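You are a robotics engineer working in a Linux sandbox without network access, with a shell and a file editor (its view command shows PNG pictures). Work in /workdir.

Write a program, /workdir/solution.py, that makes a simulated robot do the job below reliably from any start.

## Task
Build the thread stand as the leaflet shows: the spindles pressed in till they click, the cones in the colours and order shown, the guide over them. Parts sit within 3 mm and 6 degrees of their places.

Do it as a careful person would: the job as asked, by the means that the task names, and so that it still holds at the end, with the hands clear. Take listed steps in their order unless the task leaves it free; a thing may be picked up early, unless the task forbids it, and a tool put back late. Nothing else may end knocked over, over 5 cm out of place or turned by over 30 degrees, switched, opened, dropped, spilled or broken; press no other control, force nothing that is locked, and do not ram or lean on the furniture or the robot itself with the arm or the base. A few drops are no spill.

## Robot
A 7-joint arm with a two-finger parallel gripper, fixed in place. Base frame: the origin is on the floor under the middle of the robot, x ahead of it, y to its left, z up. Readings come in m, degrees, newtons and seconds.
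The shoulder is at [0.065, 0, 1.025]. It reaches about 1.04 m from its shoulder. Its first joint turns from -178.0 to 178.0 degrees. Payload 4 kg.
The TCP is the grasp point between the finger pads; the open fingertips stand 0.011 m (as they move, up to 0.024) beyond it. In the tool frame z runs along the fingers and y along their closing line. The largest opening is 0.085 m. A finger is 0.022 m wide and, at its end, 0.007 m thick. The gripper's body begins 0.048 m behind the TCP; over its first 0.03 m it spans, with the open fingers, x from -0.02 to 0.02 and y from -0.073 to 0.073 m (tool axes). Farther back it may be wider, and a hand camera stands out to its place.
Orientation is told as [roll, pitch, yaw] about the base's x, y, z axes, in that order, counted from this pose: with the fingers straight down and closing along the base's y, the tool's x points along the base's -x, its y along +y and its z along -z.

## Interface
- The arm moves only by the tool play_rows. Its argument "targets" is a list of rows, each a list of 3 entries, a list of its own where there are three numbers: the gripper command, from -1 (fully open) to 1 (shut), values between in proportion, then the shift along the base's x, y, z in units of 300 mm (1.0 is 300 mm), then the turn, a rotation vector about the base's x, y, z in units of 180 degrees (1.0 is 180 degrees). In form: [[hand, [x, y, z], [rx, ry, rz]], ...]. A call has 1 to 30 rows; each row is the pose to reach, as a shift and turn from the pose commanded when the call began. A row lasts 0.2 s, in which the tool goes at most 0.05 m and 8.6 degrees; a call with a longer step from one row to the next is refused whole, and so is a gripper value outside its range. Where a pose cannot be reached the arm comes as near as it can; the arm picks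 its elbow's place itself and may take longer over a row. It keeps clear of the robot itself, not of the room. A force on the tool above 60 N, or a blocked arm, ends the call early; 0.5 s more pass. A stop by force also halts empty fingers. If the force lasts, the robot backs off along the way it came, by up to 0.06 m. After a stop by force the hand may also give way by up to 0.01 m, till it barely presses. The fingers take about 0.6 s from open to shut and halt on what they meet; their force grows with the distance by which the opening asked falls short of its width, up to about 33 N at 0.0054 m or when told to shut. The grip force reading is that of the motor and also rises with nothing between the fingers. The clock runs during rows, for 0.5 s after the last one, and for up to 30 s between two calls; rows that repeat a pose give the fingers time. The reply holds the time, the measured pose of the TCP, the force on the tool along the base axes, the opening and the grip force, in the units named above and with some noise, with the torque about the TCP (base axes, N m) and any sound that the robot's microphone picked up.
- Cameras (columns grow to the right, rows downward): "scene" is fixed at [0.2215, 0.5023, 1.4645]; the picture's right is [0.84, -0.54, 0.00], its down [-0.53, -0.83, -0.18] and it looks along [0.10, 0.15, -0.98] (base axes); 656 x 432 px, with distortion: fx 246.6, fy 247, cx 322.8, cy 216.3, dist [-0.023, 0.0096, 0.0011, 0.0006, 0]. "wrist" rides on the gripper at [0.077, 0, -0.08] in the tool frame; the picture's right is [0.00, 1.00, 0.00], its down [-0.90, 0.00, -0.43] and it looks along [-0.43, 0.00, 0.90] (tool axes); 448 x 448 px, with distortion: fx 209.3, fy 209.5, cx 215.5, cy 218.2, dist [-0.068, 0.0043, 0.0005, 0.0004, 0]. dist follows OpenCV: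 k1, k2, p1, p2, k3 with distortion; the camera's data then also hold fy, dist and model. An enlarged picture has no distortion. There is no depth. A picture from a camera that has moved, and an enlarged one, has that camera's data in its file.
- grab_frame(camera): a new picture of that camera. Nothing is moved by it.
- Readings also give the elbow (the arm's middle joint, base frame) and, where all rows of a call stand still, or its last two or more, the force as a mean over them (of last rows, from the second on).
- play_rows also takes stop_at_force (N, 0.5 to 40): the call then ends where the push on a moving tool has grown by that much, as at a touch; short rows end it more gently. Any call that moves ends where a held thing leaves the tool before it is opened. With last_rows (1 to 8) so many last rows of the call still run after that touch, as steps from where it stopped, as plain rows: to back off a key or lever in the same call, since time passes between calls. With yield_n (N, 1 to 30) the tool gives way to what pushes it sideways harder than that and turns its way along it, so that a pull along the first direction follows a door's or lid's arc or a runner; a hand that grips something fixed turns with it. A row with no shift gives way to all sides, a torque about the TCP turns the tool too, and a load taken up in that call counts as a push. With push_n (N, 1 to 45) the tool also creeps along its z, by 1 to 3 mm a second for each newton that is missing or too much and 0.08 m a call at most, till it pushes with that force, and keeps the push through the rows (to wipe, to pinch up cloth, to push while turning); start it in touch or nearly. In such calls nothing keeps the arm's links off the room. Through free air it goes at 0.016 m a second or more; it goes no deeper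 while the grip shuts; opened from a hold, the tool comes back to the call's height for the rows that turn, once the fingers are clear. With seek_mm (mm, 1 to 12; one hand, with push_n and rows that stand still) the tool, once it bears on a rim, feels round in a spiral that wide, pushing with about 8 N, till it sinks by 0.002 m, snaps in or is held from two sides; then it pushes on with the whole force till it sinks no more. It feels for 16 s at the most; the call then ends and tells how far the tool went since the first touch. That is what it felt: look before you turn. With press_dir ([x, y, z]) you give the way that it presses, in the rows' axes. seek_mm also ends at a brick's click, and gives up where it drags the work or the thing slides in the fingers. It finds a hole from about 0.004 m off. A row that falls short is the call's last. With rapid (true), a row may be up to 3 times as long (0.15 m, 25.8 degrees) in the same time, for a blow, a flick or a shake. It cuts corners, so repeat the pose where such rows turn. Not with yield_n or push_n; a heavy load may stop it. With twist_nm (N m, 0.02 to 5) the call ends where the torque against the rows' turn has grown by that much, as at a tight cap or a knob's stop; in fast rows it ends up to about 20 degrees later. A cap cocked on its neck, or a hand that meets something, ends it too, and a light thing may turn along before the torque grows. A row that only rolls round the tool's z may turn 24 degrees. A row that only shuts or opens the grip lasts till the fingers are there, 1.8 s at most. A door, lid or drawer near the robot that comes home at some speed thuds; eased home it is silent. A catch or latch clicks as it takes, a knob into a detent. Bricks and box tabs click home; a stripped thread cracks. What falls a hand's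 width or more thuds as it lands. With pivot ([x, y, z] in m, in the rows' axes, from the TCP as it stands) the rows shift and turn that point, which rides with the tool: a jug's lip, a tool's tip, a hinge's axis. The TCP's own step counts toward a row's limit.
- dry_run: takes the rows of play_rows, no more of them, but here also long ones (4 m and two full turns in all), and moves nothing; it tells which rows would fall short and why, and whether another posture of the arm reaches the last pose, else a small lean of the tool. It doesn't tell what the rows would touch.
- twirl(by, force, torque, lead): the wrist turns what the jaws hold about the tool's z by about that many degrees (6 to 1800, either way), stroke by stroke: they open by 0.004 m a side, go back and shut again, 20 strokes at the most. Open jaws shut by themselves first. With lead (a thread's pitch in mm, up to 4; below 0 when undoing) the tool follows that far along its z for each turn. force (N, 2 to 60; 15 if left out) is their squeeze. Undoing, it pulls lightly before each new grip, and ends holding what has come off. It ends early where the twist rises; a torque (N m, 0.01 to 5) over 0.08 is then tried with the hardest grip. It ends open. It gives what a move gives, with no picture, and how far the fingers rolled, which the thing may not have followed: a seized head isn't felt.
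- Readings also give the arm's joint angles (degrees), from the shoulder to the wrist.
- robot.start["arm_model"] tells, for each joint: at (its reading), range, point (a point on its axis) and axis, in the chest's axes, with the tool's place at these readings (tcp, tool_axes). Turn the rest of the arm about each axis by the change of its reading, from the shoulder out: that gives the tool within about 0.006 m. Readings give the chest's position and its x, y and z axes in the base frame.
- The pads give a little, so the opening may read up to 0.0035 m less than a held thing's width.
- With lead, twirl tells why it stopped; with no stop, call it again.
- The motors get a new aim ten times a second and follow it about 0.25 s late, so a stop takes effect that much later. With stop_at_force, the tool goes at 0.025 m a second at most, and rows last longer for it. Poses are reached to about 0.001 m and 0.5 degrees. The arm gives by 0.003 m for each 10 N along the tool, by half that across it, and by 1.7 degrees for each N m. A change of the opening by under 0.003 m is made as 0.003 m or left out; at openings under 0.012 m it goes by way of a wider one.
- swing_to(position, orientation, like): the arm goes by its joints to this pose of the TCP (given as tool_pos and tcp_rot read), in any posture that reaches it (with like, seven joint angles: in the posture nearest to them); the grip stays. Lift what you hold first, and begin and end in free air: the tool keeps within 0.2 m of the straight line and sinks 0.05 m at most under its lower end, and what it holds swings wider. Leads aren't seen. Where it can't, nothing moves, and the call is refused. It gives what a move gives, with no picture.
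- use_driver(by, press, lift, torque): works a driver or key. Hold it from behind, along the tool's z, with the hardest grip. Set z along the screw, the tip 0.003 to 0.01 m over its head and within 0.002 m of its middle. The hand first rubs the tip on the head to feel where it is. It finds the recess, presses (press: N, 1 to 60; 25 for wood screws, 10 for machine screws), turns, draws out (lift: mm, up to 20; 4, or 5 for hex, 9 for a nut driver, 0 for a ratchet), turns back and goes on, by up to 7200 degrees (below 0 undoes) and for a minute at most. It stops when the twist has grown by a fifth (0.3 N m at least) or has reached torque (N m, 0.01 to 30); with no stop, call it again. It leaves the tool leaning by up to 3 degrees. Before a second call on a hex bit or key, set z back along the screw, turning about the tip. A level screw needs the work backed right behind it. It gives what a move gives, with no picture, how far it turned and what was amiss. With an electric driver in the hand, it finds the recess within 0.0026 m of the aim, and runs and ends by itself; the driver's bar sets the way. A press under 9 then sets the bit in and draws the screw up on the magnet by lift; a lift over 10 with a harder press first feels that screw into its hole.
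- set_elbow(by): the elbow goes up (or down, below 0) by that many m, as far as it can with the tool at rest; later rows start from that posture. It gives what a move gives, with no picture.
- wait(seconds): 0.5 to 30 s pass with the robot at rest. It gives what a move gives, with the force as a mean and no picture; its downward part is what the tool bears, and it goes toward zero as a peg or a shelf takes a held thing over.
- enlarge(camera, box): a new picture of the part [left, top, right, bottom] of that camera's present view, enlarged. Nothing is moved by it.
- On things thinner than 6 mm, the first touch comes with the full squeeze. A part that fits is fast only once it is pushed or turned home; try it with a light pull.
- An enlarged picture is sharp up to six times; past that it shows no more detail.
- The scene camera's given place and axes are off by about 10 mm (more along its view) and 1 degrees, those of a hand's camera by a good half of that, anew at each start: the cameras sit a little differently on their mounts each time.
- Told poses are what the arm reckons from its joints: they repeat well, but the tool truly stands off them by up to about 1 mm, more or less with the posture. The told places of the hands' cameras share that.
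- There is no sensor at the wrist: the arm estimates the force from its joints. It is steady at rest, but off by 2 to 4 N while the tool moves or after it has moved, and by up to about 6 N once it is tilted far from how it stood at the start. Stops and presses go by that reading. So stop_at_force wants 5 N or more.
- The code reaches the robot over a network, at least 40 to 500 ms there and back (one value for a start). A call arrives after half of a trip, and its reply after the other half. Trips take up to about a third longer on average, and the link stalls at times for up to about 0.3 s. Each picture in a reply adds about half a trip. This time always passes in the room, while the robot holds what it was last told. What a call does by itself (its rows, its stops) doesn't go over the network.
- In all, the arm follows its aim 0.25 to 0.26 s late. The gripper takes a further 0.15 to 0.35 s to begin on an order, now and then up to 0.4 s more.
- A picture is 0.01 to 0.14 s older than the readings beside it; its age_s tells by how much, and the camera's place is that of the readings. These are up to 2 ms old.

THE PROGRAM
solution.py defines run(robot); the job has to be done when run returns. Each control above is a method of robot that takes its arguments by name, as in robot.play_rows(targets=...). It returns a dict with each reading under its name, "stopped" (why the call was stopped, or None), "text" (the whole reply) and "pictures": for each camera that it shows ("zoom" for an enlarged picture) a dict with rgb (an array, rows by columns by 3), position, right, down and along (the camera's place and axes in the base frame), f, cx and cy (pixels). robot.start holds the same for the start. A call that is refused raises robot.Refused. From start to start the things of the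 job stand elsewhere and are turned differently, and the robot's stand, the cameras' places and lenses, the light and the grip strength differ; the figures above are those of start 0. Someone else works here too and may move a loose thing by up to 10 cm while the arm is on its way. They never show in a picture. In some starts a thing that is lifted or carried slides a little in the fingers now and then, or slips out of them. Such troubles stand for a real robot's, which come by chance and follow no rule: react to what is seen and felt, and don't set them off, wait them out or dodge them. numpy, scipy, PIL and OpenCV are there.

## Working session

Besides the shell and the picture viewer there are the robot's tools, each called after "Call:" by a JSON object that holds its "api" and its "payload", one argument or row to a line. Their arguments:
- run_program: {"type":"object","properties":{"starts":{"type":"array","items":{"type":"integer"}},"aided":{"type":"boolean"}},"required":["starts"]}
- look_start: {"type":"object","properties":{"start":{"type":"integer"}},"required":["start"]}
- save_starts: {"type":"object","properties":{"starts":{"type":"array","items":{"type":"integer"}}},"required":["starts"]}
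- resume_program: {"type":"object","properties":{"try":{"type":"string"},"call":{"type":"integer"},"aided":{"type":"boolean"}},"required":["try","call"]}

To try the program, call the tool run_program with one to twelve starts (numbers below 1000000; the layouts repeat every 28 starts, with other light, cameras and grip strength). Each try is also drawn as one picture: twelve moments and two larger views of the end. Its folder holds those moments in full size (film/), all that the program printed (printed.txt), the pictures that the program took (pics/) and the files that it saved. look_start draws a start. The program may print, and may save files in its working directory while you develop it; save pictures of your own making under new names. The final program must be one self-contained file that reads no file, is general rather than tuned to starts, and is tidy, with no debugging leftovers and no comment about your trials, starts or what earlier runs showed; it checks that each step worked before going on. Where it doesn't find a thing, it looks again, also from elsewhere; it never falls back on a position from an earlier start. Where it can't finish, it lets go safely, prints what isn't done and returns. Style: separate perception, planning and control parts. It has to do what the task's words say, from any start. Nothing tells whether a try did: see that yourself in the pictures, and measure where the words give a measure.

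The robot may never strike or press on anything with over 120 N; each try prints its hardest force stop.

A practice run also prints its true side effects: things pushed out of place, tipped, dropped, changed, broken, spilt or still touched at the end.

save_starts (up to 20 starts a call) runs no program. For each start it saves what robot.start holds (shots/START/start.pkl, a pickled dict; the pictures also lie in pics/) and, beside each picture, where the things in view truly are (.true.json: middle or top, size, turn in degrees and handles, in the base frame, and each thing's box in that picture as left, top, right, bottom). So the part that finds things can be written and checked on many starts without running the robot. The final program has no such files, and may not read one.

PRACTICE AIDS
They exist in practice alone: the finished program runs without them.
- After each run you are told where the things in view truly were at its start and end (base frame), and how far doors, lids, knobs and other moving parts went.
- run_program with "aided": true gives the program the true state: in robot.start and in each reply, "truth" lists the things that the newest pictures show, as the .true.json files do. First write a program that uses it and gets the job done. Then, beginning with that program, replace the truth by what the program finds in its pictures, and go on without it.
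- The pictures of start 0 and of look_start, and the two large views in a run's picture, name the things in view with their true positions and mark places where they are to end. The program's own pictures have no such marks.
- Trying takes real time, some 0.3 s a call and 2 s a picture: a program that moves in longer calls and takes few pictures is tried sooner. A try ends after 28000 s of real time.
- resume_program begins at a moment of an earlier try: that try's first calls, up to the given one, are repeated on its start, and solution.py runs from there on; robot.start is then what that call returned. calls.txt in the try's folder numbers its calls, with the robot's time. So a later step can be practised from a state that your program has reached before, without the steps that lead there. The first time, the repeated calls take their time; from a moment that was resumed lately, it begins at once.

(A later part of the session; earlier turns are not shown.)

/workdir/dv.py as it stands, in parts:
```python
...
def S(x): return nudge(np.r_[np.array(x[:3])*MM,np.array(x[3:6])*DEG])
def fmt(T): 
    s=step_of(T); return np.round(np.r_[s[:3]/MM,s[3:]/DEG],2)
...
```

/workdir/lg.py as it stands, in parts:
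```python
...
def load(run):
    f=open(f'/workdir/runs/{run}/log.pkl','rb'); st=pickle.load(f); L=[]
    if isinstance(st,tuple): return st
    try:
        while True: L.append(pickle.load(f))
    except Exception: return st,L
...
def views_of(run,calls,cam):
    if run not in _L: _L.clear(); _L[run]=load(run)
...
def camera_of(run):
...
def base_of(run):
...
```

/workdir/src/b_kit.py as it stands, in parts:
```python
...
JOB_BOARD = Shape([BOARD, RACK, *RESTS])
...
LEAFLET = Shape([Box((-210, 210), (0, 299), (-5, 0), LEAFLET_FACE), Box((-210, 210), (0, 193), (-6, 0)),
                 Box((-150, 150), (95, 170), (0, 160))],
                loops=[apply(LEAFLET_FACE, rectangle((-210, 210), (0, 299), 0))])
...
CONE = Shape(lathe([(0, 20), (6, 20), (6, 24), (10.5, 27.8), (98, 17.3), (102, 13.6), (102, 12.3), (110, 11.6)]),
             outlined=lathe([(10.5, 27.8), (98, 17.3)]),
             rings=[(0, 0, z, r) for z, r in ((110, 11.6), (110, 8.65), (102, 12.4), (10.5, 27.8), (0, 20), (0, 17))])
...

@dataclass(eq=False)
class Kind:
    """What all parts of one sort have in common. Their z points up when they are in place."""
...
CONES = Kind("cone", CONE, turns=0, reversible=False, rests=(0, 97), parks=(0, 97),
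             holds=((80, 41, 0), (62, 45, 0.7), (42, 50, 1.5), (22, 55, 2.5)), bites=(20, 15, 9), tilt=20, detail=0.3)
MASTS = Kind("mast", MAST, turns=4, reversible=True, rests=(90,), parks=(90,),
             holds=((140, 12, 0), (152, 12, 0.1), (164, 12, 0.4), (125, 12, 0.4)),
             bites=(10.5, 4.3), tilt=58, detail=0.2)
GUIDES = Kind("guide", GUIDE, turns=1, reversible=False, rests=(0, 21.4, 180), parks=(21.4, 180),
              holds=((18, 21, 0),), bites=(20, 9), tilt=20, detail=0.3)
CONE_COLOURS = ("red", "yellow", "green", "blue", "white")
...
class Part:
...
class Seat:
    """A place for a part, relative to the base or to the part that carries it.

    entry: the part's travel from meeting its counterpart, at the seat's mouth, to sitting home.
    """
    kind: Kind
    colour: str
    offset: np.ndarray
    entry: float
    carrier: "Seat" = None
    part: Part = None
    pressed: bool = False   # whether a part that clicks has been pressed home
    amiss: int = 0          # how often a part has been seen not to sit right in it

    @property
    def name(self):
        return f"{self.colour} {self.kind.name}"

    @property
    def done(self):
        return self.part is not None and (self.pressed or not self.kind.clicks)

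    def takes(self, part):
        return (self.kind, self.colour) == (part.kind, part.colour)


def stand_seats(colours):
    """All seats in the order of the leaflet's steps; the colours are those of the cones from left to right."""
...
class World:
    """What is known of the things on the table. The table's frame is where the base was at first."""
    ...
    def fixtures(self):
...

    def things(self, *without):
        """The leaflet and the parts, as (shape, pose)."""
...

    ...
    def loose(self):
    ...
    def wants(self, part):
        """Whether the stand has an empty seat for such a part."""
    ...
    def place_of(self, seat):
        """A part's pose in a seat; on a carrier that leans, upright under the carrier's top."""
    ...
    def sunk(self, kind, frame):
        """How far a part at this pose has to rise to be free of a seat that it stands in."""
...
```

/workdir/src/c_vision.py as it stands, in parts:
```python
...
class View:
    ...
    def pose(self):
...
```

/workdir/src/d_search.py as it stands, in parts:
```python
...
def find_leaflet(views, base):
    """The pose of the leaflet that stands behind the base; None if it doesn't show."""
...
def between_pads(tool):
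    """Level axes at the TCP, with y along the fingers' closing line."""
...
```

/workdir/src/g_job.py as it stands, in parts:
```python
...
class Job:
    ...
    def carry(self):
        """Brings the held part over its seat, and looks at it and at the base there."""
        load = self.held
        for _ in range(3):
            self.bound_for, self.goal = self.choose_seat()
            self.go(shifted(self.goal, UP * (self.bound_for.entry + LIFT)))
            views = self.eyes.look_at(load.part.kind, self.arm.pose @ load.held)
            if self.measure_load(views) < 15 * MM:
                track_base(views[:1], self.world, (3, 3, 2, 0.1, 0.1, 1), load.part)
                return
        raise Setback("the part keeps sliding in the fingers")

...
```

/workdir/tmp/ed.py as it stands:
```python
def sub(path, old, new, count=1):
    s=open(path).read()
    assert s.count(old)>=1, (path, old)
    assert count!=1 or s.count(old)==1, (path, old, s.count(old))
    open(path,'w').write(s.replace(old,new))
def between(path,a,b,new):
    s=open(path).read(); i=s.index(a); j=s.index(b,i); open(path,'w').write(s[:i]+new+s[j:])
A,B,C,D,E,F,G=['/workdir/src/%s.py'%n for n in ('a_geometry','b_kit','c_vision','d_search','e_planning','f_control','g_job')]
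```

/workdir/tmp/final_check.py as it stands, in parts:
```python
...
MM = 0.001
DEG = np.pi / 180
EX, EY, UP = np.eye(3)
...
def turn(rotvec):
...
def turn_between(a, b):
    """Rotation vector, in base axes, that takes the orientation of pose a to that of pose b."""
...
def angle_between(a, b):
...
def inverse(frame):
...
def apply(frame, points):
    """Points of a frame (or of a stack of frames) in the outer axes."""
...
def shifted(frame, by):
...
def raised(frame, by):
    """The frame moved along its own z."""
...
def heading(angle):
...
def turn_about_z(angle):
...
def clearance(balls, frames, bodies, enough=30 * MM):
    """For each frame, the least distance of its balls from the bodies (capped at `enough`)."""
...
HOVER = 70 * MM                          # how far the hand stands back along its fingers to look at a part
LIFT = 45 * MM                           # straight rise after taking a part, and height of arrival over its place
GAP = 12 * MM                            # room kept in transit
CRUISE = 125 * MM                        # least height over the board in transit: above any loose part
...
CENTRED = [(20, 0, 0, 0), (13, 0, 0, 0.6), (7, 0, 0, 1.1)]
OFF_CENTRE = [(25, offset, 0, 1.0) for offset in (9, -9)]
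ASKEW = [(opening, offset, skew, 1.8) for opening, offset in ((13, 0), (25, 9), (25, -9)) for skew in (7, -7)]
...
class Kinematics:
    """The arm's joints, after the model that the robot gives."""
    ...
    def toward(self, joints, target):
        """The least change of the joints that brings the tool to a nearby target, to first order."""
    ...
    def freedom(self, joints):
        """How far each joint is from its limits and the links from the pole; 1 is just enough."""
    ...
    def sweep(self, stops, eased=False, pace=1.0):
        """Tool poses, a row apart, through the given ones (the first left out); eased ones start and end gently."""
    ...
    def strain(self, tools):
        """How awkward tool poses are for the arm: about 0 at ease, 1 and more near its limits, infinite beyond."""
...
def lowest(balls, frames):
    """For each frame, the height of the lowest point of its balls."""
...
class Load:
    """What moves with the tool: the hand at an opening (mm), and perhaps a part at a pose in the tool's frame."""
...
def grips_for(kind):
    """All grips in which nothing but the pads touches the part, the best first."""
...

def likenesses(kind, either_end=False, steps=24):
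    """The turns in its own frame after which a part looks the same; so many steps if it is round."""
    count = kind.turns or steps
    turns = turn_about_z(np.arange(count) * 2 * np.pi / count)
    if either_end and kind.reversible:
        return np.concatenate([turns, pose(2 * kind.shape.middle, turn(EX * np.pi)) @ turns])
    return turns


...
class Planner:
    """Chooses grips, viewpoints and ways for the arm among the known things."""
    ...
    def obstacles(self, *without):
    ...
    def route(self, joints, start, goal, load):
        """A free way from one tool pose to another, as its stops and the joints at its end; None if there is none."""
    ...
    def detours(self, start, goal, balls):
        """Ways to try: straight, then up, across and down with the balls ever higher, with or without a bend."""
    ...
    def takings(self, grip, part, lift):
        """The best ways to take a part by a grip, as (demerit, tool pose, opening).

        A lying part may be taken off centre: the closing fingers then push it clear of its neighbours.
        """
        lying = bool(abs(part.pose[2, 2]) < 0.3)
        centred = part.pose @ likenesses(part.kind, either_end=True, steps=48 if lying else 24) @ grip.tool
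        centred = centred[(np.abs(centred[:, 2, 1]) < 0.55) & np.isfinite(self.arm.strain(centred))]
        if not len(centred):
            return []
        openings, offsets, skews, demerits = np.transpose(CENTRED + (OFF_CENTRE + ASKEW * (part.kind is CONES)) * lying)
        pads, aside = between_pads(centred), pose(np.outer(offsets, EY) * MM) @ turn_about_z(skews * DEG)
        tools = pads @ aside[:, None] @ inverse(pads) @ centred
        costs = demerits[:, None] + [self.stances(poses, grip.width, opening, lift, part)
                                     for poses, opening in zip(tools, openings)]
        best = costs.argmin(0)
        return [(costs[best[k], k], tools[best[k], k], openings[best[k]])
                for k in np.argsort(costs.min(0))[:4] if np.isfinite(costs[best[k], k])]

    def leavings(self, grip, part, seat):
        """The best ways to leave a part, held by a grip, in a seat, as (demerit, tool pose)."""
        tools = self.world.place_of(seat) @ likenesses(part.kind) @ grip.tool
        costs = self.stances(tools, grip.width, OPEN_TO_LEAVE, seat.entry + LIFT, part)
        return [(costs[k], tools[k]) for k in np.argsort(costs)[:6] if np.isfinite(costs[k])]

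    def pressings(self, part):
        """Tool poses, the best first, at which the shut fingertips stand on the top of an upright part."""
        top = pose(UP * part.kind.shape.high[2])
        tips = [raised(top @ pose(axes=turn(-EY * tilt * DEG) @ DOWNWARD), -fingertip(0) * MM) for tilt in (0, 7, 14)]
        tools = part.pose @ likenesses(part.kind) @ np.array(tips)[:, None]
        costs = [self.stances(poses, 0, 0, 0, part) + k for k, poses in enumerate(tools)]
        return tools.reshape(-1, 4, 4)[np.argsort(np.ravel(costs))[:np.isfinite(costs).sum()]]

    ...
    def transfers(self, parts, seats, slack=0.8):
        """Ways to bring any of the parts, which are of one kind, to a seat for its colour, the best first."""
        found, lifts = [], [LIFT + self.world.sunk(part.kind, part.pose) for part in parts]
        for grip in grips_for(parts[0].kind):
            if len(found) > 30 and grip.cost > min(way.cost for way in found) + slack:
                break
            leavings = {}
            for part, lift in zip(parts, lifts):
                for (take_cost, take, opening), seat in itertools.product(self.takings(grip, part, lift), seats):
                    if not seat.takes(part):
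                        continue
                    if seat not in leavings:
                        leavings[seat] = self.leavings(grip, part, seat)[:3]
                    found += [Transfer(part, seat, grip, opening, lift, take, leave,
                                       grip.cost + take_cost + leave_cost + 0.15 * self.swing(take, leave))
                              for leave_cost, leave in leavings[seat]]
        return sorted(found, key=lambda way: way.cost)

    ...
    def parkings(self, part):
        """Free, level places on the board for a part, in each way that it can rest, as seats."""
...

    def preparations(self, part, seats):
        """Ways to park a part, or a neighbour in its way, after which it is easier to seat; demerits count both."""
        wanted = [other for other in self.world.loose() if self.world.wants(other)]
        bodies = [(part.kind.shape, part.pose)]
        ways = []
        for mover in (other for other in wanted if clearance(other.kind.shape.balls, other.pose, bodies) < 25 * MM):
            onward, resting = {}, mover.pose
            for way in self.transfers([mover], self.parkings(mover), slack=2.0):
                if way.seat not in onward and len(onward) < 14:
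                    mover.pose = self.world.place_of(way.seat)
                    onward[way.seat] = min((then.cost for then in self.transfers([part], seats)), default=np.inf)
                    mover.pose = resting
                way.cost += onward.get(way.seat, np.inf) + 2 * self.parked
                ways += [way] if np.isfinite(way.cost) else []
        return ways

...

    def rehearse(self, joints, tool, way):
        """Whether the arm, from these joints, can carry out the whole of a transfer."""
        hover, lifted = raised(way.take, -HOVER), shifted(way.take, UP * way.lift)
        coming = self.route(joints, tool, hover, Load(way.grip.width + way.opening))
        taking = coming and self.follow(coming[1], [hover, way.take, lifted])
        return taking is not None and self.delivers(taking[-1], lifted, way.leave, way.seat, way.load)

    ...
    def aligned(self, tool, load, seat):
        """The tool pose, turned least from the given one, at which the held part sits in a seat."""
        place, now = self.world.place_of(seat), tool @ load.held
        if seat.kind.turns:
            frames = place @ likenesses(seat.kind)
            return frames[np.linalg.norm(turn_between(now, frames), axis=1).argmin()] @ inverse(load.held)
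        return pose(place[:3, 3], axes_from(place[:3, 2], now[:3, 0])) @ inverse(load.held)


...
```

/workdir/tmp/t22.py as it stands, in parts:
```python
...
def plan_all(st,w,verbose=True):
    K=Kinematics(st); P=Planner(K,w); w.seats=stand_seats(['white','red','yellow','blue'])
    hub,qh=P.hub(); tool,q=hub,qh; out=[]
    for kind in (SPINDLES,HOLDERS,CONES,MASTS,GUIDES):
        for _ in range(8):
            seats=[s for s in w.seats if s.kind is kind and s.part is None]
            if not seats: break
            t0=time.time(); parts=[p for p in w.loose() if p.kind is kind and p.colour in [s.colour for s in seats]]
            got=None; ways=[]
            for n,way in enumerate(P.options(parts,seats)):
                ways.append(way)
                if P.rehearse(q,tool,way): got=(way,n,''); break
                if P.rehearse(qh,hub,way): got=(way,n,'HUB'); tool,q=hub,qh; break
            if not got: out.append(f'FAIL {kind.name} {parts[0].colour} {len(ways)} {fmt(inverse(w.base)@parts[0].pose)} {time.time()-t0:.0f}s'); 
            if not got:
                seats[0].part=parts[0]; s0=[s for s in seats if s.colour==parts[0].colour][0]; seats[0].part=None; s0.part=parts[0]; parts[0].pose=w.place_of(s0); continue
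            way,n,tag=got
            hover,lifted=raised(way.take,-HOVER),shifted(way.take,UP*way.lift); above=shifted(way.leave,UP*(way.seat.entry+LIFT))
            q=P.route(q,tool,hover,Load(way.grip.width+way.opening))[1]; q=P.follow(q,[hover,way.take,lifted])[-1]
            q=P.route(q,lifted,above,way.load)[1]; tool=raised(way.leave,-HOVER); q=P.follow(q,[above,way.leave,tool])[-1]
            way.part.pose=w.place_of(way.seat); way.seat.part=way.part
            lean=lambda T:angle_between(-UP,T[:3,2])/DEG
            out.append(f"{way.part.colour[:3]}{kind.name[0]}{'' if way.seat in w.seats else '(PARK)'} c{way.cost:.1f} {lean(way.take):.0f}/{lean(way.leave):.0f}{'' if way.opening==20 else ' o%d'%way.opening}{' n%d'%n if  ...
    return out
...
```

View /workdir/tmp/zz.png

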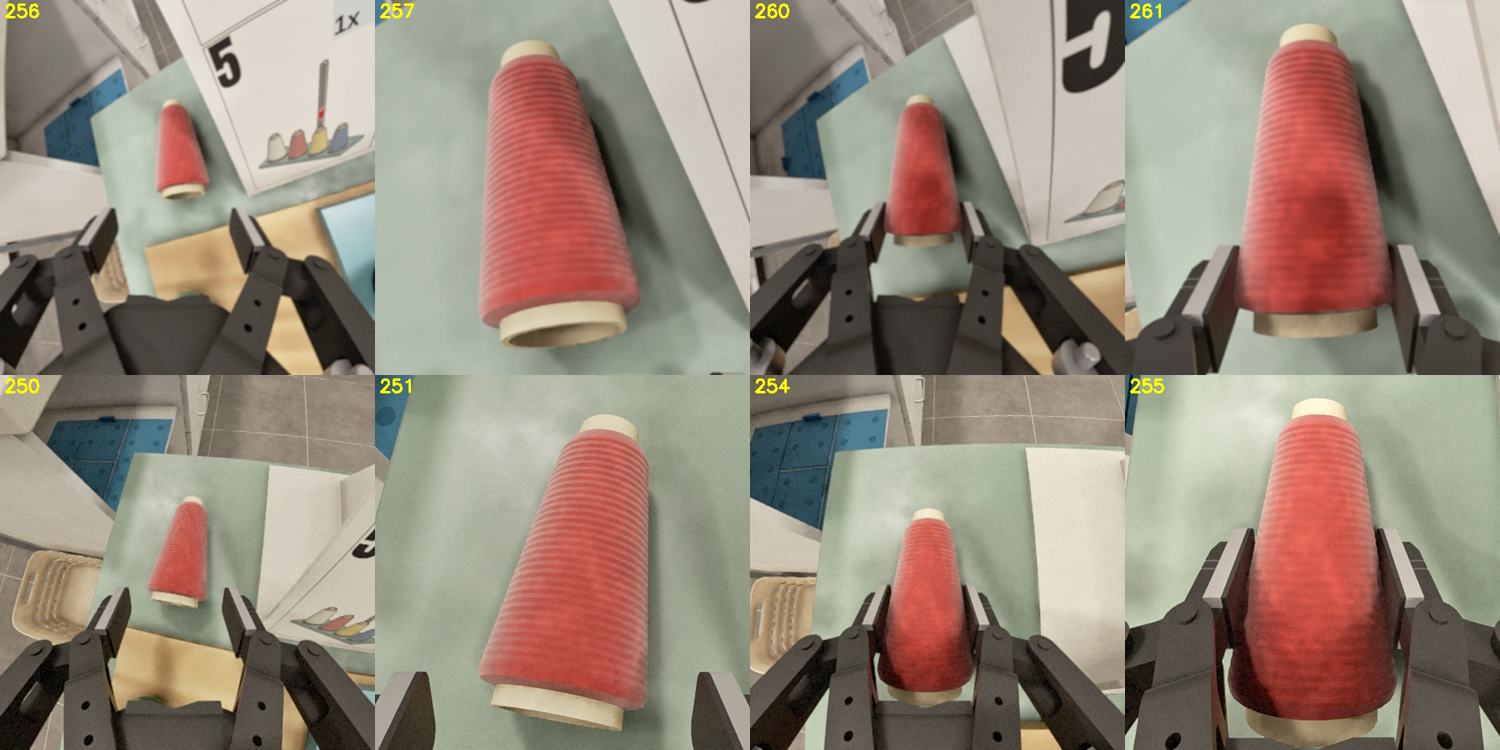

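```bash
cd /workdir && grep -n "def scene_of" -A22 dv.py; cat > tmp/k1.py <<'EOF'
from lg import *
import re
def world_at(run,call):
    st,L=load(run); txt=open(f'/workdir/runs/{run}/notes.txt').read()
    line=[l for l in txt.splitlines() if l[:4].strip()==str(call) and ' search ' in l][-1]
    base=base_of(run); ts=[t for n,k,o,_ in L[:14] for t in o.get('truth',[]) if 'leaflet' in t['name']]
    cam=camera_of(run); vs=views_of(run,[i+1 for i,(n,k,o,_) in enumerate(L[:14]) if n=='grab_frame' and k['camera']=='wrist'][1:],cam)
    w=World(base,base,find_leaflet(vs,base)); w.seats=stand_seats(['white','red','yellow','blue'])
    K={'m':MASTS,'g':GUIDES,'c':CONES}; C={c[:3]:c for c in CONE_COLOURS+('teal',)}
    for c,k,v in re.findall(r'(\w\w\w)(\w)\[(.*?)\]',line): w.parts.append(Part(K[k],C[c],base@S([float(x) for x in v.split()])))
    for s in w.seats[:12]:
        if s.colour!='red': s.part=Part(s.kind,s.colour,w.place_of(s)); s.pressed=True; w.parts.append(s.part)
    return st,w,Planner(Kinematics(st),w)
if __name__=='__main__':
    st,w,P=world_at(sys.argv[1],int(sys.argv[2])); red=[p for p in w.loose() if p.colour=='red'][0]
    print('leaflet',fmt(inverse(w.base)@w.leaflet),'reach',np.linalg.norm(red.middle-P.arm.shoulder))
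    rows=[]
    for g in grips_for(CONES):
        for c,t,o in P.takings(g,red,LIFT)[:1]:
            rows.append((g.cost+c,g.cost,c,float(P.arm.strain(t)),g.width,o,angle_between(g.tool[:3,2],-UP)/DEG,g.tool[2,3]/MM,angle_between(t[:3,2],-UP)/DEG,clearance(Load(g.width+o).balls,t,w.things(red))/MM,clearance(Load(g.width+o).balls,t,w.fixtures())/MM))
    print('sum grip take strain width open tilt height lean room fix')
    for r in sorted(rows)[:14]: print(' '.join('%6.1f'%x for x in r))
EOF
./py tmp/k1.py 024_start140 254; ./py tmp/k1.py 024_start146 271
```

```text
84:def scene_of(f):
85-    st,cam,first,raws,zooms,th=survey(f); cam.mount,b=pickle.load(open('/workdir/tmp/cal.pkl','rb'))[f]
86-    P=[Part(BYNAME[k],c or dict(KIT)[BYNAME[k]],settled(BYNAME[k],T)) for k,T,c,_ in pickle.load(open('/workdir/tmp/parts.pkl','rb'))[f]]
87-    w=World(b,b,pickle.load(open('/workdir/tmp/leaf.pkl','rb'))[f],P)
88-    return st,w,first,raws,zooms
leaflet [ 5.72 86.01 -3.31  0.01 -0.02  1.14] reach 0.9194205718158843
sum grip take strain width open tilt height lean room fix
  17.2   11.2    6.0    1.2   55.0   25.0  126.0   12.0   33.6    4.6    9.4
  23.4    7.7   15.8    1.3   55.0   25.0  126.0   16.3   33.6    2.5    3.2
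  27.3   11.4   15.9    0.6   55.0   25.0  130.0   10.6   37.2    1.7    9.1
  39.2   11.7   27.5    0.3   55.0   13.0  138.0    7.9   43.1    0.9   12.4
  39.3   11.1   28.3    1.5   55.0   25.0  122.0   13.3   30.1    1.0    9.6
leaflet [ 0.52 81.57 -3.21  0.02  0.02  0.07] reach 0.9468735046896156
sum grip take strain width open tilt height lean room fix
  11.2    6.1    5.1    1.1   50.0   13.0  134.0   35.6   37.8    5.6    3.1
  11.6    7.0    4.6    1.1   50.0   13.0  134.0   34.4   37.8    6.1    4.5
  11.6    6.3    5.3    1.3   45.0   25.0  138.0   53.2   41.8    7.8    3.5
  12.7    7.7    5.1    1.2   55.0    7.0  126.0   16.3   32.3    5.6    1.8
  13.8   10.4    3.4    1.3   50.0   25.0  130.0   30.0   35.9    6.7    7.7
  14.0    9.8    4.3    1.5   45.0   13.0  134.0   48.0   39.5    7.4    4.3
  14.7    9.9    4.7    1.1   45.0   25.0  138.0   46.6   41.8   10.8   10.2
  15.3    9.4    5.9    1.2   41.0   25.0  142.0   62.6   45.7    7.1    7.7
  15.4   10.2    5.2    1.2   50.0   25.0  126.0   31.4   35.8    4.5    2.6
  15.5   10.6    4.9    0.9   50.0   13.0  134.0   28.6   37.8    7.3   11.1
  15.7   11.2    4.5    1.0   55.0   13.0  126.0   12.0   32.3    5.4    8.6
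  16.0    6.9    9.1    1.1   55.0   13.0  130.0   16.7   33.9    3.4    5.7
  16.1    9.2    6.9    1.4   41.0   25.0  138.0   64.1   43.2    3.8    2.9
  16.2   11.1    5.1    1.1   55.0   25.0  122.0   13.3   32.9    5.6    4.9
```

```bash
cd /workdir && ls -d runs/*_start{0,6,9,27,28,56,34,37,55,62} 2>/dev/null | tr '\n' ' '; echo; for r in runs/01[5-9]_start{0,6,9,27} runs/02*_start{0,6,9,27}; do [ -f $r/notes.txt ] && { echo $r; grep -A8 "plan red" $r/notes.txt | grep "plan red\|take \|SETB" | cut -c1-140; }; done; python3 - <<'EOF'
import json,glob
for s in (0,28,56,6,34,62,9,37,27,55):
    out={}
    for f in glob.glob(f'/workdir/shots/{s}/pics/*.true.json'):
        T=json.load(open(f)); T=T if isinstance(T,list) else T.get('things',T)
        for t in T:
            if 'red' in t['name'] or 'leaflet' in t['name']: out[t['name'][:16]]=(t.get('middle') or t.get('centre'),t.get('turn') or t.get('yaw'))
    print(s,out)
EOF
```

```text
runs/004_start0 runs/005_start0 runs/006_start0 runs/008_start0 runs/009_start0 runs/010_start0 runs/011_start0 runs/012_start0 runs/012_start6 runs/013_start27 runs/013_start9 runs/016_start0 runs/016_start6 runs/018_start0 runs/018_start27 runs/018_start6 runs/019_start0 runs/019_start27 runs/020_start9 
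runs/016_start0
runs/018_start0
 230 plan red cone c29.6 o25 take[-264.9 121.0 33.7 -114.8 -87.3 -24.1] leave[-195.9 -161.6 40.4 -8.9 -137.8 17.3] PARK
 236 take width 52.8
 237 deliver SETBACK the part slipped out of the fingers
 291 plan red cone c7.3 o20 take[-252.2 -137.0 28.3 7.5 -178.3 0.2] leave[263.1 -107.0 29.9 -126.8 -126.7 -0.8] PARK
 297 take width 40.8
 304 plan red cone c6.2 o20 take[263.2 -102.3 27.6 116.8 118.1 -19.6] leave[-203.9 -48.2 82.2 -65.7 -85.4 -52.9] PARK
 310 take width 40.8
 316 plan red cone c3.6 o20 take[-205.9 -40.3 90.9 -99.5 -129.3 -17.3] leave[-205.6 -41.7 89.9 -99.3 -129.4 -17.3] PARK
 322 take width 40.8
 328 plan red cone c3.6 o20 take[-205.9 -41.6 92.2 -99.0 -129.6 -17.2] leave[-205.6 -41.7 89.9 -99.3 -129.5 -17.3] PARK
 334 take width 40.4
 340 plan red cone c3.6 o20 take[-206.0 -41.8 91.7 -99.4 -129.4 -17.3] leave[-205.6 -41.7 89.9 -99.3 -129.5 -17.2] PARK
 346 take width 40.8
 352 plan red cone c3.6 o20 take[-205.0 -41.1 91.8 -99.5 -129.3 -17.3] leave[-205.6 -41.7 89.9 -99.3 -129.5 -17.3] PARK
 358 take width 40.8
 364 plan red cone c3.6 o20 take[-205.3 -42.4 92.1 -99.6 -129.3 -17.3] leave[-205.6 -41.6 89.9 -99.3 -129.5 -17.2] PARK
 370 take width 40.8
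 376 plan red cone c3.6 o20 take[-204.6 -42.3 91.4 -99.3 -129.6 -17.2] leave[-205.4 -41.6 90.0 -99.3 -129.5 -17.2] PARK
 382 take width 40.8
 388 plan red cone c3.6 o20 take[-205.3 -41.5 92.1 -99.4 -129.5 -17.3] leave[-204.8 -41.5 90.1 -99.3 -129.6 -17.2] PARK
 394 take width 40.4
 400 plan red cone c3.8 o20 take[-204.1 -42.3 91.0 -99.2 -129.7 -17.2] leave[-202.2 -138.8 90.4 -80.9 -140.5 -14.0] PARK
 406 take width 40.8
 412 plan red cone c4.1 o20 take[-198.6 -135.5 90.9 -61.6 -148.9 -10.6] leave[-196.6 -157.0 91.4 -61.5 -149.0 -10.6] PARK
 418 take width 40.4
runs/019_start0
 262 plan red cone c21.6 o25 take[-263.2 115.8 30.9 -118.9 -78.1 -16.8] leave[204.0 -136.1 41.3 -172.6 -0.3 -51.0] PARK
 270 take width 54.4
 285 plan red cone c2.5 o20 take[277.3 -131.2 27.3 -169.0 1.5 61.0] leave[-36.9 -24.0 108.4 -92.1 -92.1 -51.0] 
 293 take width 41.2
 310 plan red cone c0.1 o20 take[-33.4 -19.5 113.2 -41.6 -155.0 -7.2] leave[-34.8 -17.0 113.3 -41.5 -155.0 -7.3] 
 318 take width 39.2
runs/016_start6
 276 plan red cone c11.7 o25 take[-297.9 132.2 23.7 -102.4 -92.3 -24.9] leave[227.6 -136.0 31.0 -168.7 0.1 -62.7] PARK
 277 take SETBACK the arm was held up (out of reach)
 277 plan red cone c11.7 o25 take[-297.9 132.2 23.7 -102.4 -92.3 -24.9] leave[227.6 -136.0 31.0 -168.7 0.1 -62.7] PARK
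 278 take SETBACK the arm was held up (out of reach)
 278 plan red cone c11.7 o25 take[-297.9 132.2 23.7 -102.4 -92.3 -24.9] leave[227.6 -136.0 31.0 -168.7 0.1 -62.7] PARK
 279 take SETBACK the arm was held up (out of reach)
 279 plan red cone c11.7 o25 take[-297.9 132.2 23.7 -102.4 -92.3 -24.9] leave[227.6 -136.0 31.0 -168.7 0.1 -62.7] PARK
 280 take SETBACK the arm was held up (stopped in row 2: the arm was blocked (hand on something outside); the commanded pose is now the meas
 280 plan red cone c11.7 o25 take[-297.9 132.2 23.7 -102.4 -92.3 -24.9] leave[227.6 -136.0 31.0 -168.7 0.1 -62.7] PARK
 281 take SETBACK the arm was held up (out of reach)
 282 repose SETBACK the arm was held up (out of reach)
runs/018_start6
 212 plan red cone c16.1 o7 take[-287.5 143.8 25.5 -102.6 -92.6 -25.0] leave[239.6 -132.4 36.8 155.9 10.2 58.4] PARK
 218 take width 47.3
 225 plan red cone c4.7 o20 take[257.4 -133.0 25.5 -174.8 1.9 41.2] leave[-37.0 -24.8 87.1 -85.1 -85.1 -57.5] 
 231 take width 46.1
runs/018_start27
 239 plan red cone c13.5 o25 take[-272.0 108.0 25.0 -118.4 -100.2 -7.8] leave[210.5 -159.1 34.0 162.8 6.6 30.3] PARK
 245 take width 52.9
 252 plan red cone c2.1 o20 take[279.8 -166.5 26.7 163.9 1.6 -74.2] leave[-37.4 -23.1 109.2 -98.8 -98.9 -44.1] 
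 258 take width 42.0
runs/019_start27
 308 plan red cone c12.1 o25 take[-271.2 107.0 24.0 -121.3 -96.0 -9.7] leave[210.7 -161.0 34.1 -177.0 0.2 -32.8] PARK
 316 take width 52.9
 331 plan red cone c2.2 o20 take[279.8 -158.7 26.4 -163.1 2.1 75.5] leave[-36.8 -23.3 109.8 -98.8 -98.8 -44.0] 
 339 take width 42.0
 339 deliver SETBACK the robot refused a move (row 17 steps farther than a row can; nothing moved)
 340 deliver SETBACK the robot refused a move (row 17 steps farther than a row can; nothing moved)
runs/020_start9
 255 plan red cone c9.9 o20 take[-281.9 153.9 20.0 -98.9 -109.2 -35.0] leave[247.3 -136.0 29.5 170.7 -0.0 57.1] PARK
 263 take width 46.4
 277 plan red cone c6.6 o20 take[-234.4 -118.8 29.5 66.7 165.0 11.1] leave[248.4 -147.4 78.5 -42.7 -73.9 -49.1] PARK
 285 take width 40.4
 294 plan red cone c0.2 o20 take[245.8 -142.6 89.8 -61.9 -148.8 -10.9] leave[-33.7 -16.6 112.9 -41.6 -155.1 -7.3] 
 302 take width 40.0
0 {'red thread cone': ([0.219, 0.862, 0.761], -59.0)}
28 {'red thread cone': ([0.219, 0.862, 0.761], -59.0)}
56 {'red thread cone': ([0.219, 0.861, 0.761], -59.0)}
6 {'red thread cone': ([0.259, 0.883, 0.761], -44.0)}
34 {'red thread cone': ([0.259, 0.883, 0.761], -44.0)}
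62 {'red thread cone': ([0.259, 0.882, 0.761], -44.0)}
9 {'red thread cone': ([0.301, 0.842, 0.761], 120.0)}
37 {'red thread cone': ([0.301, 0.842, 0.761], 120.0)}
27 {'red thread cone': ([0.237, 0.822, 0.761], -68.0)}
55 {'red thread cone': ([0.237, 0.822, 0.761], -68.0)}
```

```bash
cd /workdir && cat > tmp/k2.py <<'EOF'
from k1 import *
st,w,P=world_at(sys.argv[1],int(sys.argv[2])); red=[p for p in w.loose() if p.colour=='red'][0]; green=[p for p in w.loose() if p.colour=='green'][0]
A=P.arm; full=A.upper+A.fore; print('full',full,'hand',A.hand, 'red',fmt(inverse(w.base)@red.pose), (inverse(w.base)@red.pose)[:3,2])
def reach(t): return np.linalg.norm(t[...,:3,3]-A.hand*t[...,:3,2]-A.shoulder,axis=-1)/full
rows=[]
for g in grips_for(CONES):
    tilt=angle_between(g.tool[:3,2],-UP)/DEG
    if tilt<100: continue
    C=red.pose@likenesses(CONES,steps=96)@g.tool; C=C[(np.abs(C[:,2,1])<.55)&(C[:,2,2]<0)]
    for o,off,sk,_ in CENTRED+OFF_CENTRE+ASKEW:
        pads=between_pads(C); T=pads@pose(EY*off*MM)@turn_about_z(sk*DEG)@inverse(pads)@C
        B=np.stack([raised(T,-b) for b in np.linspace(0,HOVER,4)],1); balls=Load(min(g.width+o,85)).balls
        lf,gr,fx=[clearance(balls,B,b).min(1)/MM for b in([(LEAFLET,w.leaflet)],[(CONE,green.pose)],w.fixtures())]
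        r=np.maximum(reach(T),reach(shifted(T,UP*LIFT))); m=np.min([lf,gr,fx+2,(0.99-r)*300],axis=0); k=m.argmax()
        rows.append((-m[k],g.width,g.cost,tilt,g.tool[2,3]/MM,o,off,sk,T[k,2,1],lf[k],gr[k],fx[k],r[k]*100,float(A.strain(T[k])),(inverse(w.base)@T[k])[1,0]))
print('margin width cost tilt height open off skew roll leaf green fix reach strain camy')
for wd in (41,45,50,55):
    for r in sorted(x for x in rows if x[1]==wd)[:5]: print(' '.join('%6.1f'%x for x in r))
EOF
./py tmp/k2.py 024_start140 254
```

```text
full 0.7351252458894777 hand 0.3095001615508721 red [-263.   103.6   15.9   10.3  128.5  116.9] [ 0.16  0.98 -0.09]
margin width cost tilt height open off skew roll leaf green fix reach strain camy
   4.1   41.0    9.4  142.0   62.6   25.0   -9.0   -7.0   -0.2   -4.1   -0.8    5.5  100.2    inf    0.6
   5.0   41.0    9.4  142.0   62.6    7.0    0.0    0.0   -0.3   -5.0   11.6    1.0   93.5    0.5    0.6
   5.3   41.0    9.4  142.0   62.6   13.0    0.0    7.0   -0.1   -5.3   14.6    7.0   95.2    0.8    0.7
   5.3   41.0    9.4  142.0   62.6   13.0    0.0   -7.0   -0.1   -5.3    0.3    7.0  100.7    inf    0.6
   5.4   41.0    9.4  142.0   62.6   25.0   -9.0    7.0   -0.2   -5.4   12.8    5.5   94.9    0.7    0.7
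   3.5   45.0    5.4  138.0   54.6   25.0   -9.0   -7.0   -0.3   -3.5    0.0   -5.2   97.0    1.2    0.6
   3.7   45.0    9.8  134.0   48.0   25.0   -9.0   -7.0   -0.2   -3.4   10.6    7.8  100.2    inf    0.7
   3.7   45.0    5.3  134.0   55.1   25.0   -9.0   -7.0   -0.3   -3.7   10.3   -2.5   99.1    inf    0.7
   4.0   45.0    9.9  138.0   46.6   25.0   -9.0    7.0    0.1   -3.9    2.2   13.1  100.3    inf    0.7
   4.0   45.0    9.9  138.0   46.6   25.0   -9.0   -7.0   -0.3   -4.0    0.1    4.9   97.7    1.4    0.7
   0.9   50.0   10.6  134.0   28.6   25.0   -9.0   -7.0   -0.2   -0.9   -0.4    9.7   98.7    inf    0.7
   2.2   50.0   10.4  130.0   30.0   25.0   -9.0   -7.0   -0.2   -2.2    8.5   10.0   99.7    inf    0.8
   2.5   50.0   10.6  134.0   28.6   25.0   -9.0    0.0   -0.1   -0.6    1.1   15.5   99.8    inf    0.8
   2.9   50.0   10.6  134.0   28.6   13.0    0.0   -7.0   -0.1   -2.9    0.8   10.7   99.6    inf    0.7
   3.2   50.0   10.6  134.0   28.6    7.0    0.0    0.0   -0.1   -3.2    1.3   12.3   98.8    inf    0.8
  -4.6   55.0   11.2  126.0   12.0   25.0   -9.0   -7.0   -0.3    4.6    4.7    9.4   97.3    1.2    0.8
  -2.5   55.0    7.7  126.0   16.3   25.0   -9.0   -7.0   -0.3    2.5    4.0    3.2   97.7    1.3    0.8
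  -2.2   55.0   11.4  130.0   10.6    7.0    0.0    0.0   -0.2    2.2    2.8    9.4   95.2    0.7    0.8
  -2.1   55.0   11.2  126.0   12.0   25.0   -9.0    0.0   -0.2    2.1    8.1   12.3   97.6    1.3    0.8
  -2.1   55.0   11.2  126.0   12.0   13.0    0.0   -7.0   -0.2    2.1    6.6   10.2   98.3    1.5    0.8
```

```bash
cd /workdir && cat > tmp/k3.py <<'EOF'
from k1 import *
st,w,P=world_at(sys.argv[1],int(sys.argv[2])); red=[p for p in w.loose() if p.colour=='red'][0]
def ease(part):
    best=(np.inf,None)
    for g in grips_for(part.kind):
        if g.cost>best[0]: break
        for c,t,o in P.takings(g,part,LIFT)[:1]:
            if g.cost+c<best[0]: best=(g.cost+c,g)
    return best
t0=time.time(); print(len(grips_for(CONES)),ease(red)[0],time.time()-t0)
p0=red.pose.copy(); about=pose(red.middle,w.base[:3,:3])
for yaw in (0,20,40,-20):
  for dy in (0,-20,-35):
    row=[]
    for dx in (-60,-40,-20,0):
        red.pose=about@pose(np.array([dx,dy,0])*MM)@turn_about_z(yaw*DEG)@inverse(about)@p0
        room=clearance(CONE.balls,red.pose,w.things(red)+[(JOB_BOARD,w.base)])/MM
        c,g=ease(red) if room>3 else (np.inf,None)
        row.append('%5.1f g%4.1f w%2d r%2.0f'%(c,g.cost if g else 0,g.width if g else 0,room))
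    print(yaw,dy,' | '.join(row),flush=True)
EOF
./py tmp/k3.py 024_start140 254
```

```text
356 17.2044788664477 4.764927387237549
0 0  12.5 g10.2 w50 r30 |  11.7 g10.2 w50 r30 |  14.3 g 7.7 w55 r30 |  17.2 g11.2 w55 r26
0 -20  13.7 g 9.4 w45 r18 |  11.6 g 9.9 w50 r18 |  12.0 g 7.3 w55 r18 |  13.1 g 6.6 w55 r18
0 -35  13.5 g 9.3 w45 r 4 |  12.1 g 9.1 w45 r 4 |  12.1 g 9.9 w50 r 4 |  11.2 g 6.4 w55 r 4
20 0   9.2 g 6.1 w50 r30 |   8.0 g 5.4 w45 r30 |  13.7 g 6.1 w50 r30 |   inf g 0.0 w 0 r19
20 -20   8.9 g 5.9 w50 r18 |   7.7 g 5.7 w50 r18 |   9.2 g 5.3 w45 r18 |  22.6 g10.6 w50 r14
20 -35   9.2 g 6.0 w45 r 4 |   8.4 g 5.9 w50 r 4 |   8.0 g 4.6 w41 r 4 |  13.0 g 6.6 w55 r 4
40 0   6.4 g 5.4 w45 r30 |   8.1 g 4.7 w41 r30 |  12.1 g 9.1 w41 r26 |   inf g 0.0 w 0 r 7
40 -20   5.9 g 4.7 w41 r20 |   6.7 g 4.7 w41 r20 |  11.0 g 9.1 w41 r20 |   inf g 0.0 w 0 r 5
40 -35   5.6 g 4.7 w41 r 6 |   6.4 g 4.4 w41 r 6 |   9.2 g 5.9 w45 r 6 |  13.8 g 8.7 w41 r 3
-20 0   inf g 0.0 w 0 r30 |   inf g 0.0 w 0 r30 |   inf g 0.0 w 0 r30 |  15.4 g11.1 w55 r14
-20 -20   inf g 0.0 w 0 r19 |   inf g 0.0 w 0 r19 |  13.9 g 9.9 w50 r19 |  13.2 g10.1 w50 r14
-20 -35   inf g 0.0 w 0 r 6 |   inf g 0.0 w 0 r 6 |  14.9 g 9.3 w45 r 6 |  15.0 g 9.9 w50 r 6
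```

```bash
cd /workdir && cp -r src tmp/src_024 && grep -n "LIFT" src/*.py && cd tmp && cat > e_nudge.py <<'EOF'
from ed import *
sub(B,'''    entry: the part's travel from meeting its counterpart, at the seat's mouth, to sitting home.
''','''    entry: the part's travel from meeting its counterpart, at the seat's mouth, to sitting home.
    rise: how high the part is lifted at first on its way there, and how high over the mouth it arrives.
''')
sub(B,'''    carrier: "Seat" = None
''','''    carrier: "Seat" = None
    rise: float = 45 * MM
''')
sub(E,'''LIFT = 45 * MM                           # straight rise after taking a part, and height of arrival over its place
''','')
sub(E,'seat.entry + LIFT','seat.entry + seat.rise',2)
sub(E,'[LIFT + self.world.sunk(part.kind, part.pose) for part in parts]','[seats[0].rise + self.world.sunk(part.kind, part.pose) for part in parts]')
sub(E,'''        found, lifts = [], [seats[0].rise''','''        if not seats:
            return []
        found, lifts = [], [seats[0].rise''')
sub(G,'(self.bound_for.entry + LIFT)','(self.bound_for.entry + self.bound_for.rise)')
between(E,'def likenesses(','@dataclass\nclass Transfer','''def is_lying(frame):
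    return bool(abs(frame[2, 2]) < 0.3)


def likenesses(kind, frame, either_end=False):
    """The poses in which a part at this pose looks the same; in steps if it is round."""
    count = kind.turns or (48 if is_lying(frame) else 24)
    turns = turn_about_z(np.arange(count) * 2 * np.pi / count)
    if either_end and kind.reversible:
        turns = np.concatenate([turns, pose(2 * kind.shape.middle, turn(EX * np.pi)) @ turns])
    return frame @ turns


''')
sub(E,'''        lying = bool(abs(part.pose[2, 2]) < 0.3)
        centred = part.pose @ likenesses(part.kind, either_end=True, steps=48 if lying else 24) @ grip.tool
''','''        centred = likenesses(part.kind, part.pose, either_end=True) @ grip.tool
''')
sub(E,'''        openings, offsets, skews, demerits = np.transpose(CENTRED + (OFF_CENTRE + ASKEW * (part.kind is CONES)) * lying)
''','''        manners = CENTRED + (OFF_CENTRE + ASKEW * (part.kind is CONES)) * is_lying(part.pose)
        openings, offsets, skews, demerits = np.transpose(manners)
''')
sub(E,'tools = self.world.place_of(seat) @ likenesses(part.kind) @ grip.tool','tools = likenesses(part.kind, self.world.place_of(seat)) @ grip.tool')
sub(E,'tools = part.pose @ likenesses(part.kind) @ np.array(tips)[:, None]','tools = likenesses(part.kind, part.pose) @ np.array(tips)[:, None]')
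sub(E,'frames = place @ likenesses(seat.kind)','frames = likenesses(seat.kind, place)')
between(E,'    def preparations(','    def rehearse(','''    def detoured(self, part, seats, onward):
        """Ways to leave a part in a seat for the time being. Their demerits count what `onward` tells once it is there."""
        later, resting, ways = {}, part.pose, self.transfers([part], seats, slack=2.0)
        for way in ways:
            if way.seat not in later and len(later) < 14:
                part.pose = self.world.place_of(way.seat)
                later[way.seat] = onward()
                part.pose = resting
            way.cost += later.get(way.seat, np.inf) + 2 * self.parked
        return [way for way in ways if np.isfinite(way.cost)]

    def preparations(self, part, seats):
        """Ways to park a part, or a neighbour in its way, after which it is easier to seat."""
        def onward():
            return min((way.cost for way in self.transfers([part], seats)), default=np.inf)

        movers = [other for other in self.world.loose() if self.world.wants(other)
                  and clearance(other.kind.shape.balls, other.pose, [(part.kind.shape, part.pose)]) < 25 * MM]
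        return [way for mover in movers for way in self.detoured(mover, self.parkings(mover), onward)]

    def awkwardness(self, part):
        """The least demerit at which a part can be taken."""
        least = np.inf
        for grip in grips_for(part.kind):
            if grip.cost < least:
                least = min([least] + [grip.cost + cost for cost, *_ in self.takings(grip, part, Seat.rise)])
        return least

    def nudges(self, part):
        """Ways to move a lying part that only a poor grip can take a little way, close over the table, the best first."""
        if self.parked > 1 or not is_lying(part.pose) or self.awkwardness(part) < 15:
            return []
        shifts, turns = heading(np.arange(8) * 45 * DEG) * 35 * MM, turn_about_z(np.array([-20, 0, 20]) * DEG)
        places = (pose(part.middle + shifts[:, None]) @ turns @ shifted(part.pose, -part.middle)).reshape(-1, 4, 4)
        room = clearance(part.kind.shape.balls, shifted(places, UP * 4 * MM), self.obstacles(part))
        seats = [Seat(part.kind, part.colour, inverse(self.world.base) @ place, 0, rise=GAP / 2) for place in places[room > 1 * MM]]
        return sorted(self.detoured(part, seats, lambda: 3 * self.awkwardness(part)), key=lambda way: way.cost)

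    def options(self, parts, seats):
        """What to do next for the seats: direct transfers, and preparations where those are awkward; the best first."""
        guide = self.world.seats[-1].part
        if guide is not None:   # it bars the way to all other seats
            parts, seats = [guide], self.parkings(guide)
        ways = self.transfers(parts, seats)
        easy = [way for way in ways if way.cost < 7]
        yield from easy[:25]
        yield from self.nudges(parts[0])[:10]
        yield from sorted(ways[len(easy):] + self.preparations(parts[0], seats), key=lambda way: way.cost)[:60]

''')
EOF
python3 e_nudge.py; cd ..; sed -i 's/LIFT/Seat.rise/g' tmp/k1.py tmp/k2.py tmp/k3.py tmp/t22.py tests.py; cat > tmp/k4.py <<'EOF'
from k1 import *
st,w,P=world_at(sys.argv[1],int(sys.argv[2])); red=[p for p in w.loose() if p.colour=='red'][0]
hub,q=P.hub(); p0=red.pose.copy()
for dx in [float(x) for x in sys.argv[3:]]:
    red.pose=shifted(p0,w.base[:3,0]*dx*MM); t0=time.time(); print('dx',dx,'awk %.1f'%P.awkwardness(red))
    ways=P.nudges(red); print(len(ways),'%.0fs'%(time.time()-t0))
    for way in ways[:6]:
        pl=w.place_of(way.seat); print(' c%.1f g%.1f w%d o%d'%(way.cost,way.grip.cost,way.grip.width,way.opening),(w.base[:3,:3].T@(apply(pl,CONE.middle)-red.middle)/MM).round(),(turn_between(red.pose,pl)/DEG).round(),fmt(inverse(w.base)@way.take),'turn',(turn_between(way.take,way.leave)/DEG).round(),P.rehearse(q,hub,way))
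EOF
./py tmp/k4.py 024_start140 254 0 3
```

```text
src/e_planning.py:10:LIFT = 45 * MM                           # straight rise after taking a part, and height of arrival over its place
src/e_planning.py:345:        costs = self.stances(tools, grip.width, OPEN_TO_LEAVE, seat.entry + LIFT, part)
src/e_planning.py:361:        found, lifts = [], [LIFT + self.world.sunk(part.kind, part.pose) for part in parts]
src/e_planning.py:432:        above = shifted(leave, UP * (seat.entry + LIFT))
src/g_job.py:263:            self.go(shifted(self.goal, UP * (self.bound_for.entry + LIFT)))
dx 0.0 awk 17.2
49 36s
 c43.7 g11.2 w55 o25 [-25. -25.   0.] [ 0.  0. 20.] [-266.22  117.68   28.04 -123.16  -83.69  -20.94] turn [-6. -5. 28.] False
 c46.2 g11.2 w55 o25 [-25. -25.   0.] [ 0.  0. 20.] [-266.22  117.68   28.04 -123.16  -83.69  -20.94] turn [-11. -10.  28.] False
 c48.9 g11.2 w55 o25 [-25. -25.   0.] [ 0.  0. 20.] [-266.22  117.68   28.04 -123.16  -83.69  -20.94] turn [ 0. -0. 27.] False
 c49.1 g11.2 w55 o25 [-35.  -0.   0.] [ 0.  0. 20.] [-266.22  117.68   28.04 -123.16  -83.69  -20.94] turn [-6. -5. 28.] False
 c51.7 g7.7 w55 o25 [-25. -25.   0.] [ 0.  0. 20.] [-267.17  121.67   21.87 -123.16  -83.69  -20.94] turn [-11. -10.  28.] False
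 c52.3 g11.2 w55 o25 [-25. -25.   0.] [ 0.  0. 20.] [-264.52  117.48   27.46 -121.13  -78.03  -14.59] turn [-11. -10.  28.] False
dx 3.0 awk 21.5
22 28s
 c49.5 g11.2 w55 o25 [-25. -25.   0.] [ 0.  0. 20.] [-263.22  117.68   28.04 -123.16  -83.69  -20.94] turn [-6. -5. 28.] False
 c49.8 g11.2 w55 o25 [-25. -25.   0.] [ 0.  0. 20.] [-263.22  117.68   28.04 -123.16  -83.69  -20.94] turn [-11. -10.  28.] False
 c55.9 g11.2 w55 o25 [-25. -25.   0.] [ 0.  0. 20.] [-263.22  117.68   28.04 -123.16  -83.69  -20.94] turn [ 0. -0. 27.] False
 c57.5 g11.4 w55 o7 [-25. -25.   0.] [ 0.  0. 20.] [-256.36  115.02   28.27 -116.29  -93.97  -29.12] turn [ 0.  0. 20.] False
 c59.0 g11.4 w55 o25 [-25. -25.   0.] [ 0.  0. 20.] [-261.83  116.16   27.35 -119.49  -75.71  -18.65] turn [-11. -10.  28.] True
 c59.0 g11.4 w55 o7 [-25. -25.   0.] [ 0.  0. 20.] [-256.36  115.02   28.27 -116.29  -93.97  -29.12] turn [-5. -5. 21.] False
```

```bash
cd /workdir && cat > tmp/k5.py <<'EOF'
from k1 import *
st,w,P=world_at(sys.argv[1],int(sys.argv[2])); red=[p for p in w.loose() if p.colour=='red'][0]
hub,q=P.hub(); A=P.arm; CNT=Counter()
old=Kinematics.follow
def follow(self,joints,tools):
    r=old(self,joints,tools)
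    if r is None:
        least=np.minimum(self.freedom(joints)-.1,1)
        for k,tool in enumerate(tools):
            step=self.toward(joints,tool); joints=joints+step; joints=joints+self.toward(joints,tool)
            if (self.freedom(joints)<least).any(): CNT['lim%d'%int(np.argmin(self.freedom(joints)-least))]+=1; break
            if np.abs(step).max()>28*DEG: CNT['step%d'%np.abs(step).argmax()]+=1; break
    else: CNT['ok']+=1
    return r
Kinematics.follow=follow
def why(way):
    CNT.clear(); hover,lifted=raised(way.take,-HOVER),shifted(way.take,UP*way.lift)
    c=P.route(q,hub,hover,Load(way.grip.width+way.opening))
    if not c: return 'coming %s'%dict(CNT)
    CNT.clear(); t=P.follow(c[1],[hover,way.take,lifted])
    if t is None: return 'taking %s from %s'%(dict(CNT),np.degrees(c[1]).round())
    CNT.clear(); above=shifted(way.leave,UP*(way.seat.entry+way.seat.rise)); g=P.route(t[-1],lifted,above,way.load)
    if not g: return 'going %s'%dict(CNT)
    CNT.clear()
    if P.follow(g[1],[above,way.leave,raised(way.leave,-HOVER)]) is None: return 'leaving %s'%dict(CNT)
    return 'OK %s'%np.degrees(t[-1]).round()
print(np.degrees(A.limits).round().T)
for way in P.nudges(red)[:10]: print(' c%.1f g%.1f o%d'%(way.cost,way.grip.cost,way.opening),fmt(inverse(w.base)@way.take),why(way))
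EOF
./py tmp/k5.py 024_start140 254
```

```text
[[-175. -126. -175.   12. -175. -117. -175.]
 [ 175.  126.  175.  145.  175.  117.  175.]]
 c43.7 g11.2 o25 [-266.22  117.68   28.04 -123.16  -83.69  -20.94] coming {'lim3': 5}
 c46.2 g11.2 o25 [-266.22  117.68   28.04 -123.16  -83.69  -20.94] coming {'lim3': 5}
 c48.9 g11.2 o25 [-266.22  117.68   28.04 -123.16  -83.69  -20.94] coming {'lim3': 5}
 c49.1 g11.2 o25 [-266.22  117.68   28.04 -123.16  -83.69  -20.94] coming {'lim3': 5}
 c51.7 g7.7 o25 [-267.17  121.67   21.87 -123.16  -83.69  -20.94] coming {'lim3': 5}
 c52.3 g11.2 o25 [-264.52  117.48   27.46 -121.13  -78.03  -14.59] coming {'lim3': 5}
 c52.7 g11.4 o25 [-266.5   116.36   27.92 -115.45  -88.3   -22.26] coming {'lim3': 5}
 c54.8 g11.2 o25 [-264.52  117.48   27.46 -121.13  -78.03  -14.59] coming {'lim3': 5}
 c55.4 g11.4 o25 [-266.5   116.36   27.92 -115.45  -88.3   -22.26] coming {'lim3': 5}
 c55.5 g11.4 o25 [-266.5   116.36   27.92 -115.45  -88.3   -22.26] coming {'lim3': 5}
```

```bash
cd /workdir && cat > tmp/k6.py <<'EOF'
from k1 import *
st,w,P=world_at(sys.argv[1],int(sys.argv[2])); red=[p for p in w.loose() if p.colour=='red'][0]
hub,q=P.hub(); A=P.arm; full=A.upper+A.fore
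def reach(t): return np.linalg.norm(t[...,:3,3]-A.hand*t[...,:3,2]-A.shoulder,axis=-1)/full
take=w.base@S([-266.22,117.68,28.04,-123.16,-83.69,-20.94]); goal=raised(take,-HOVER); balls=Load(80).balls; bodies=P.obstacles()
print('reach',reach(take),reach(goal),'lowest',(lowest(balls,goal)-w.base[2,3])/MM,(lowest(balls,hub)-w.base[2,3])/MM,'ends',clearance(balls,np.array([hub,goal]),bodies)/MM)
for stops in P.detours(hub,goal,balls):
    sweeps=[A.sweep(p,pace=.35) for p in itertools.pairwise(stops)]; level=np.concatenate(sweeps[1:-1] or sweeps)
    print(len(stops),'low %.0f'%((lowest(balls,level).min()-w.base[2,3])/MM),'level %.0f last %.0f'%(clearance(balls,level,bodies).min()/MM,clearance(balls,sweeps[-1],bodies).min()/MM),'reach',reach(np.array(stops)).round(3),'%.3f'%reach(level).max(),P.follow(q,stops) is not None)
EOF
./py tmp/k6.py 024_start140 254
```

```text
reach 0.9696993445950156 0.9330666462360199 lowest 57.66998582990757 346.8506771447293 ends [30.   15.87]
2 low 58 level 16 last 16 reach [0.84 0.93] 0.933 True
4 low 347 level 30 last 16 reach [0.84 0.84 1.05 0.93] 1.048 False
5 low 346 level 30 last 16 reach [0.84 0.84 0.94 1.05 0.93] 1.048 False
5 low 346 level 30 last 16 reach [0.84 0.84 0.88 1.05 0.93] 1.048 False
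5 low 346 level 30 last 16 reach [0.84 0.84 1.07 1.05 0.93] 1.067 False
5 low 346 level 30 last 16 reach [0.84 0.84 0.82 1.05 0.93] 1.048 False
```

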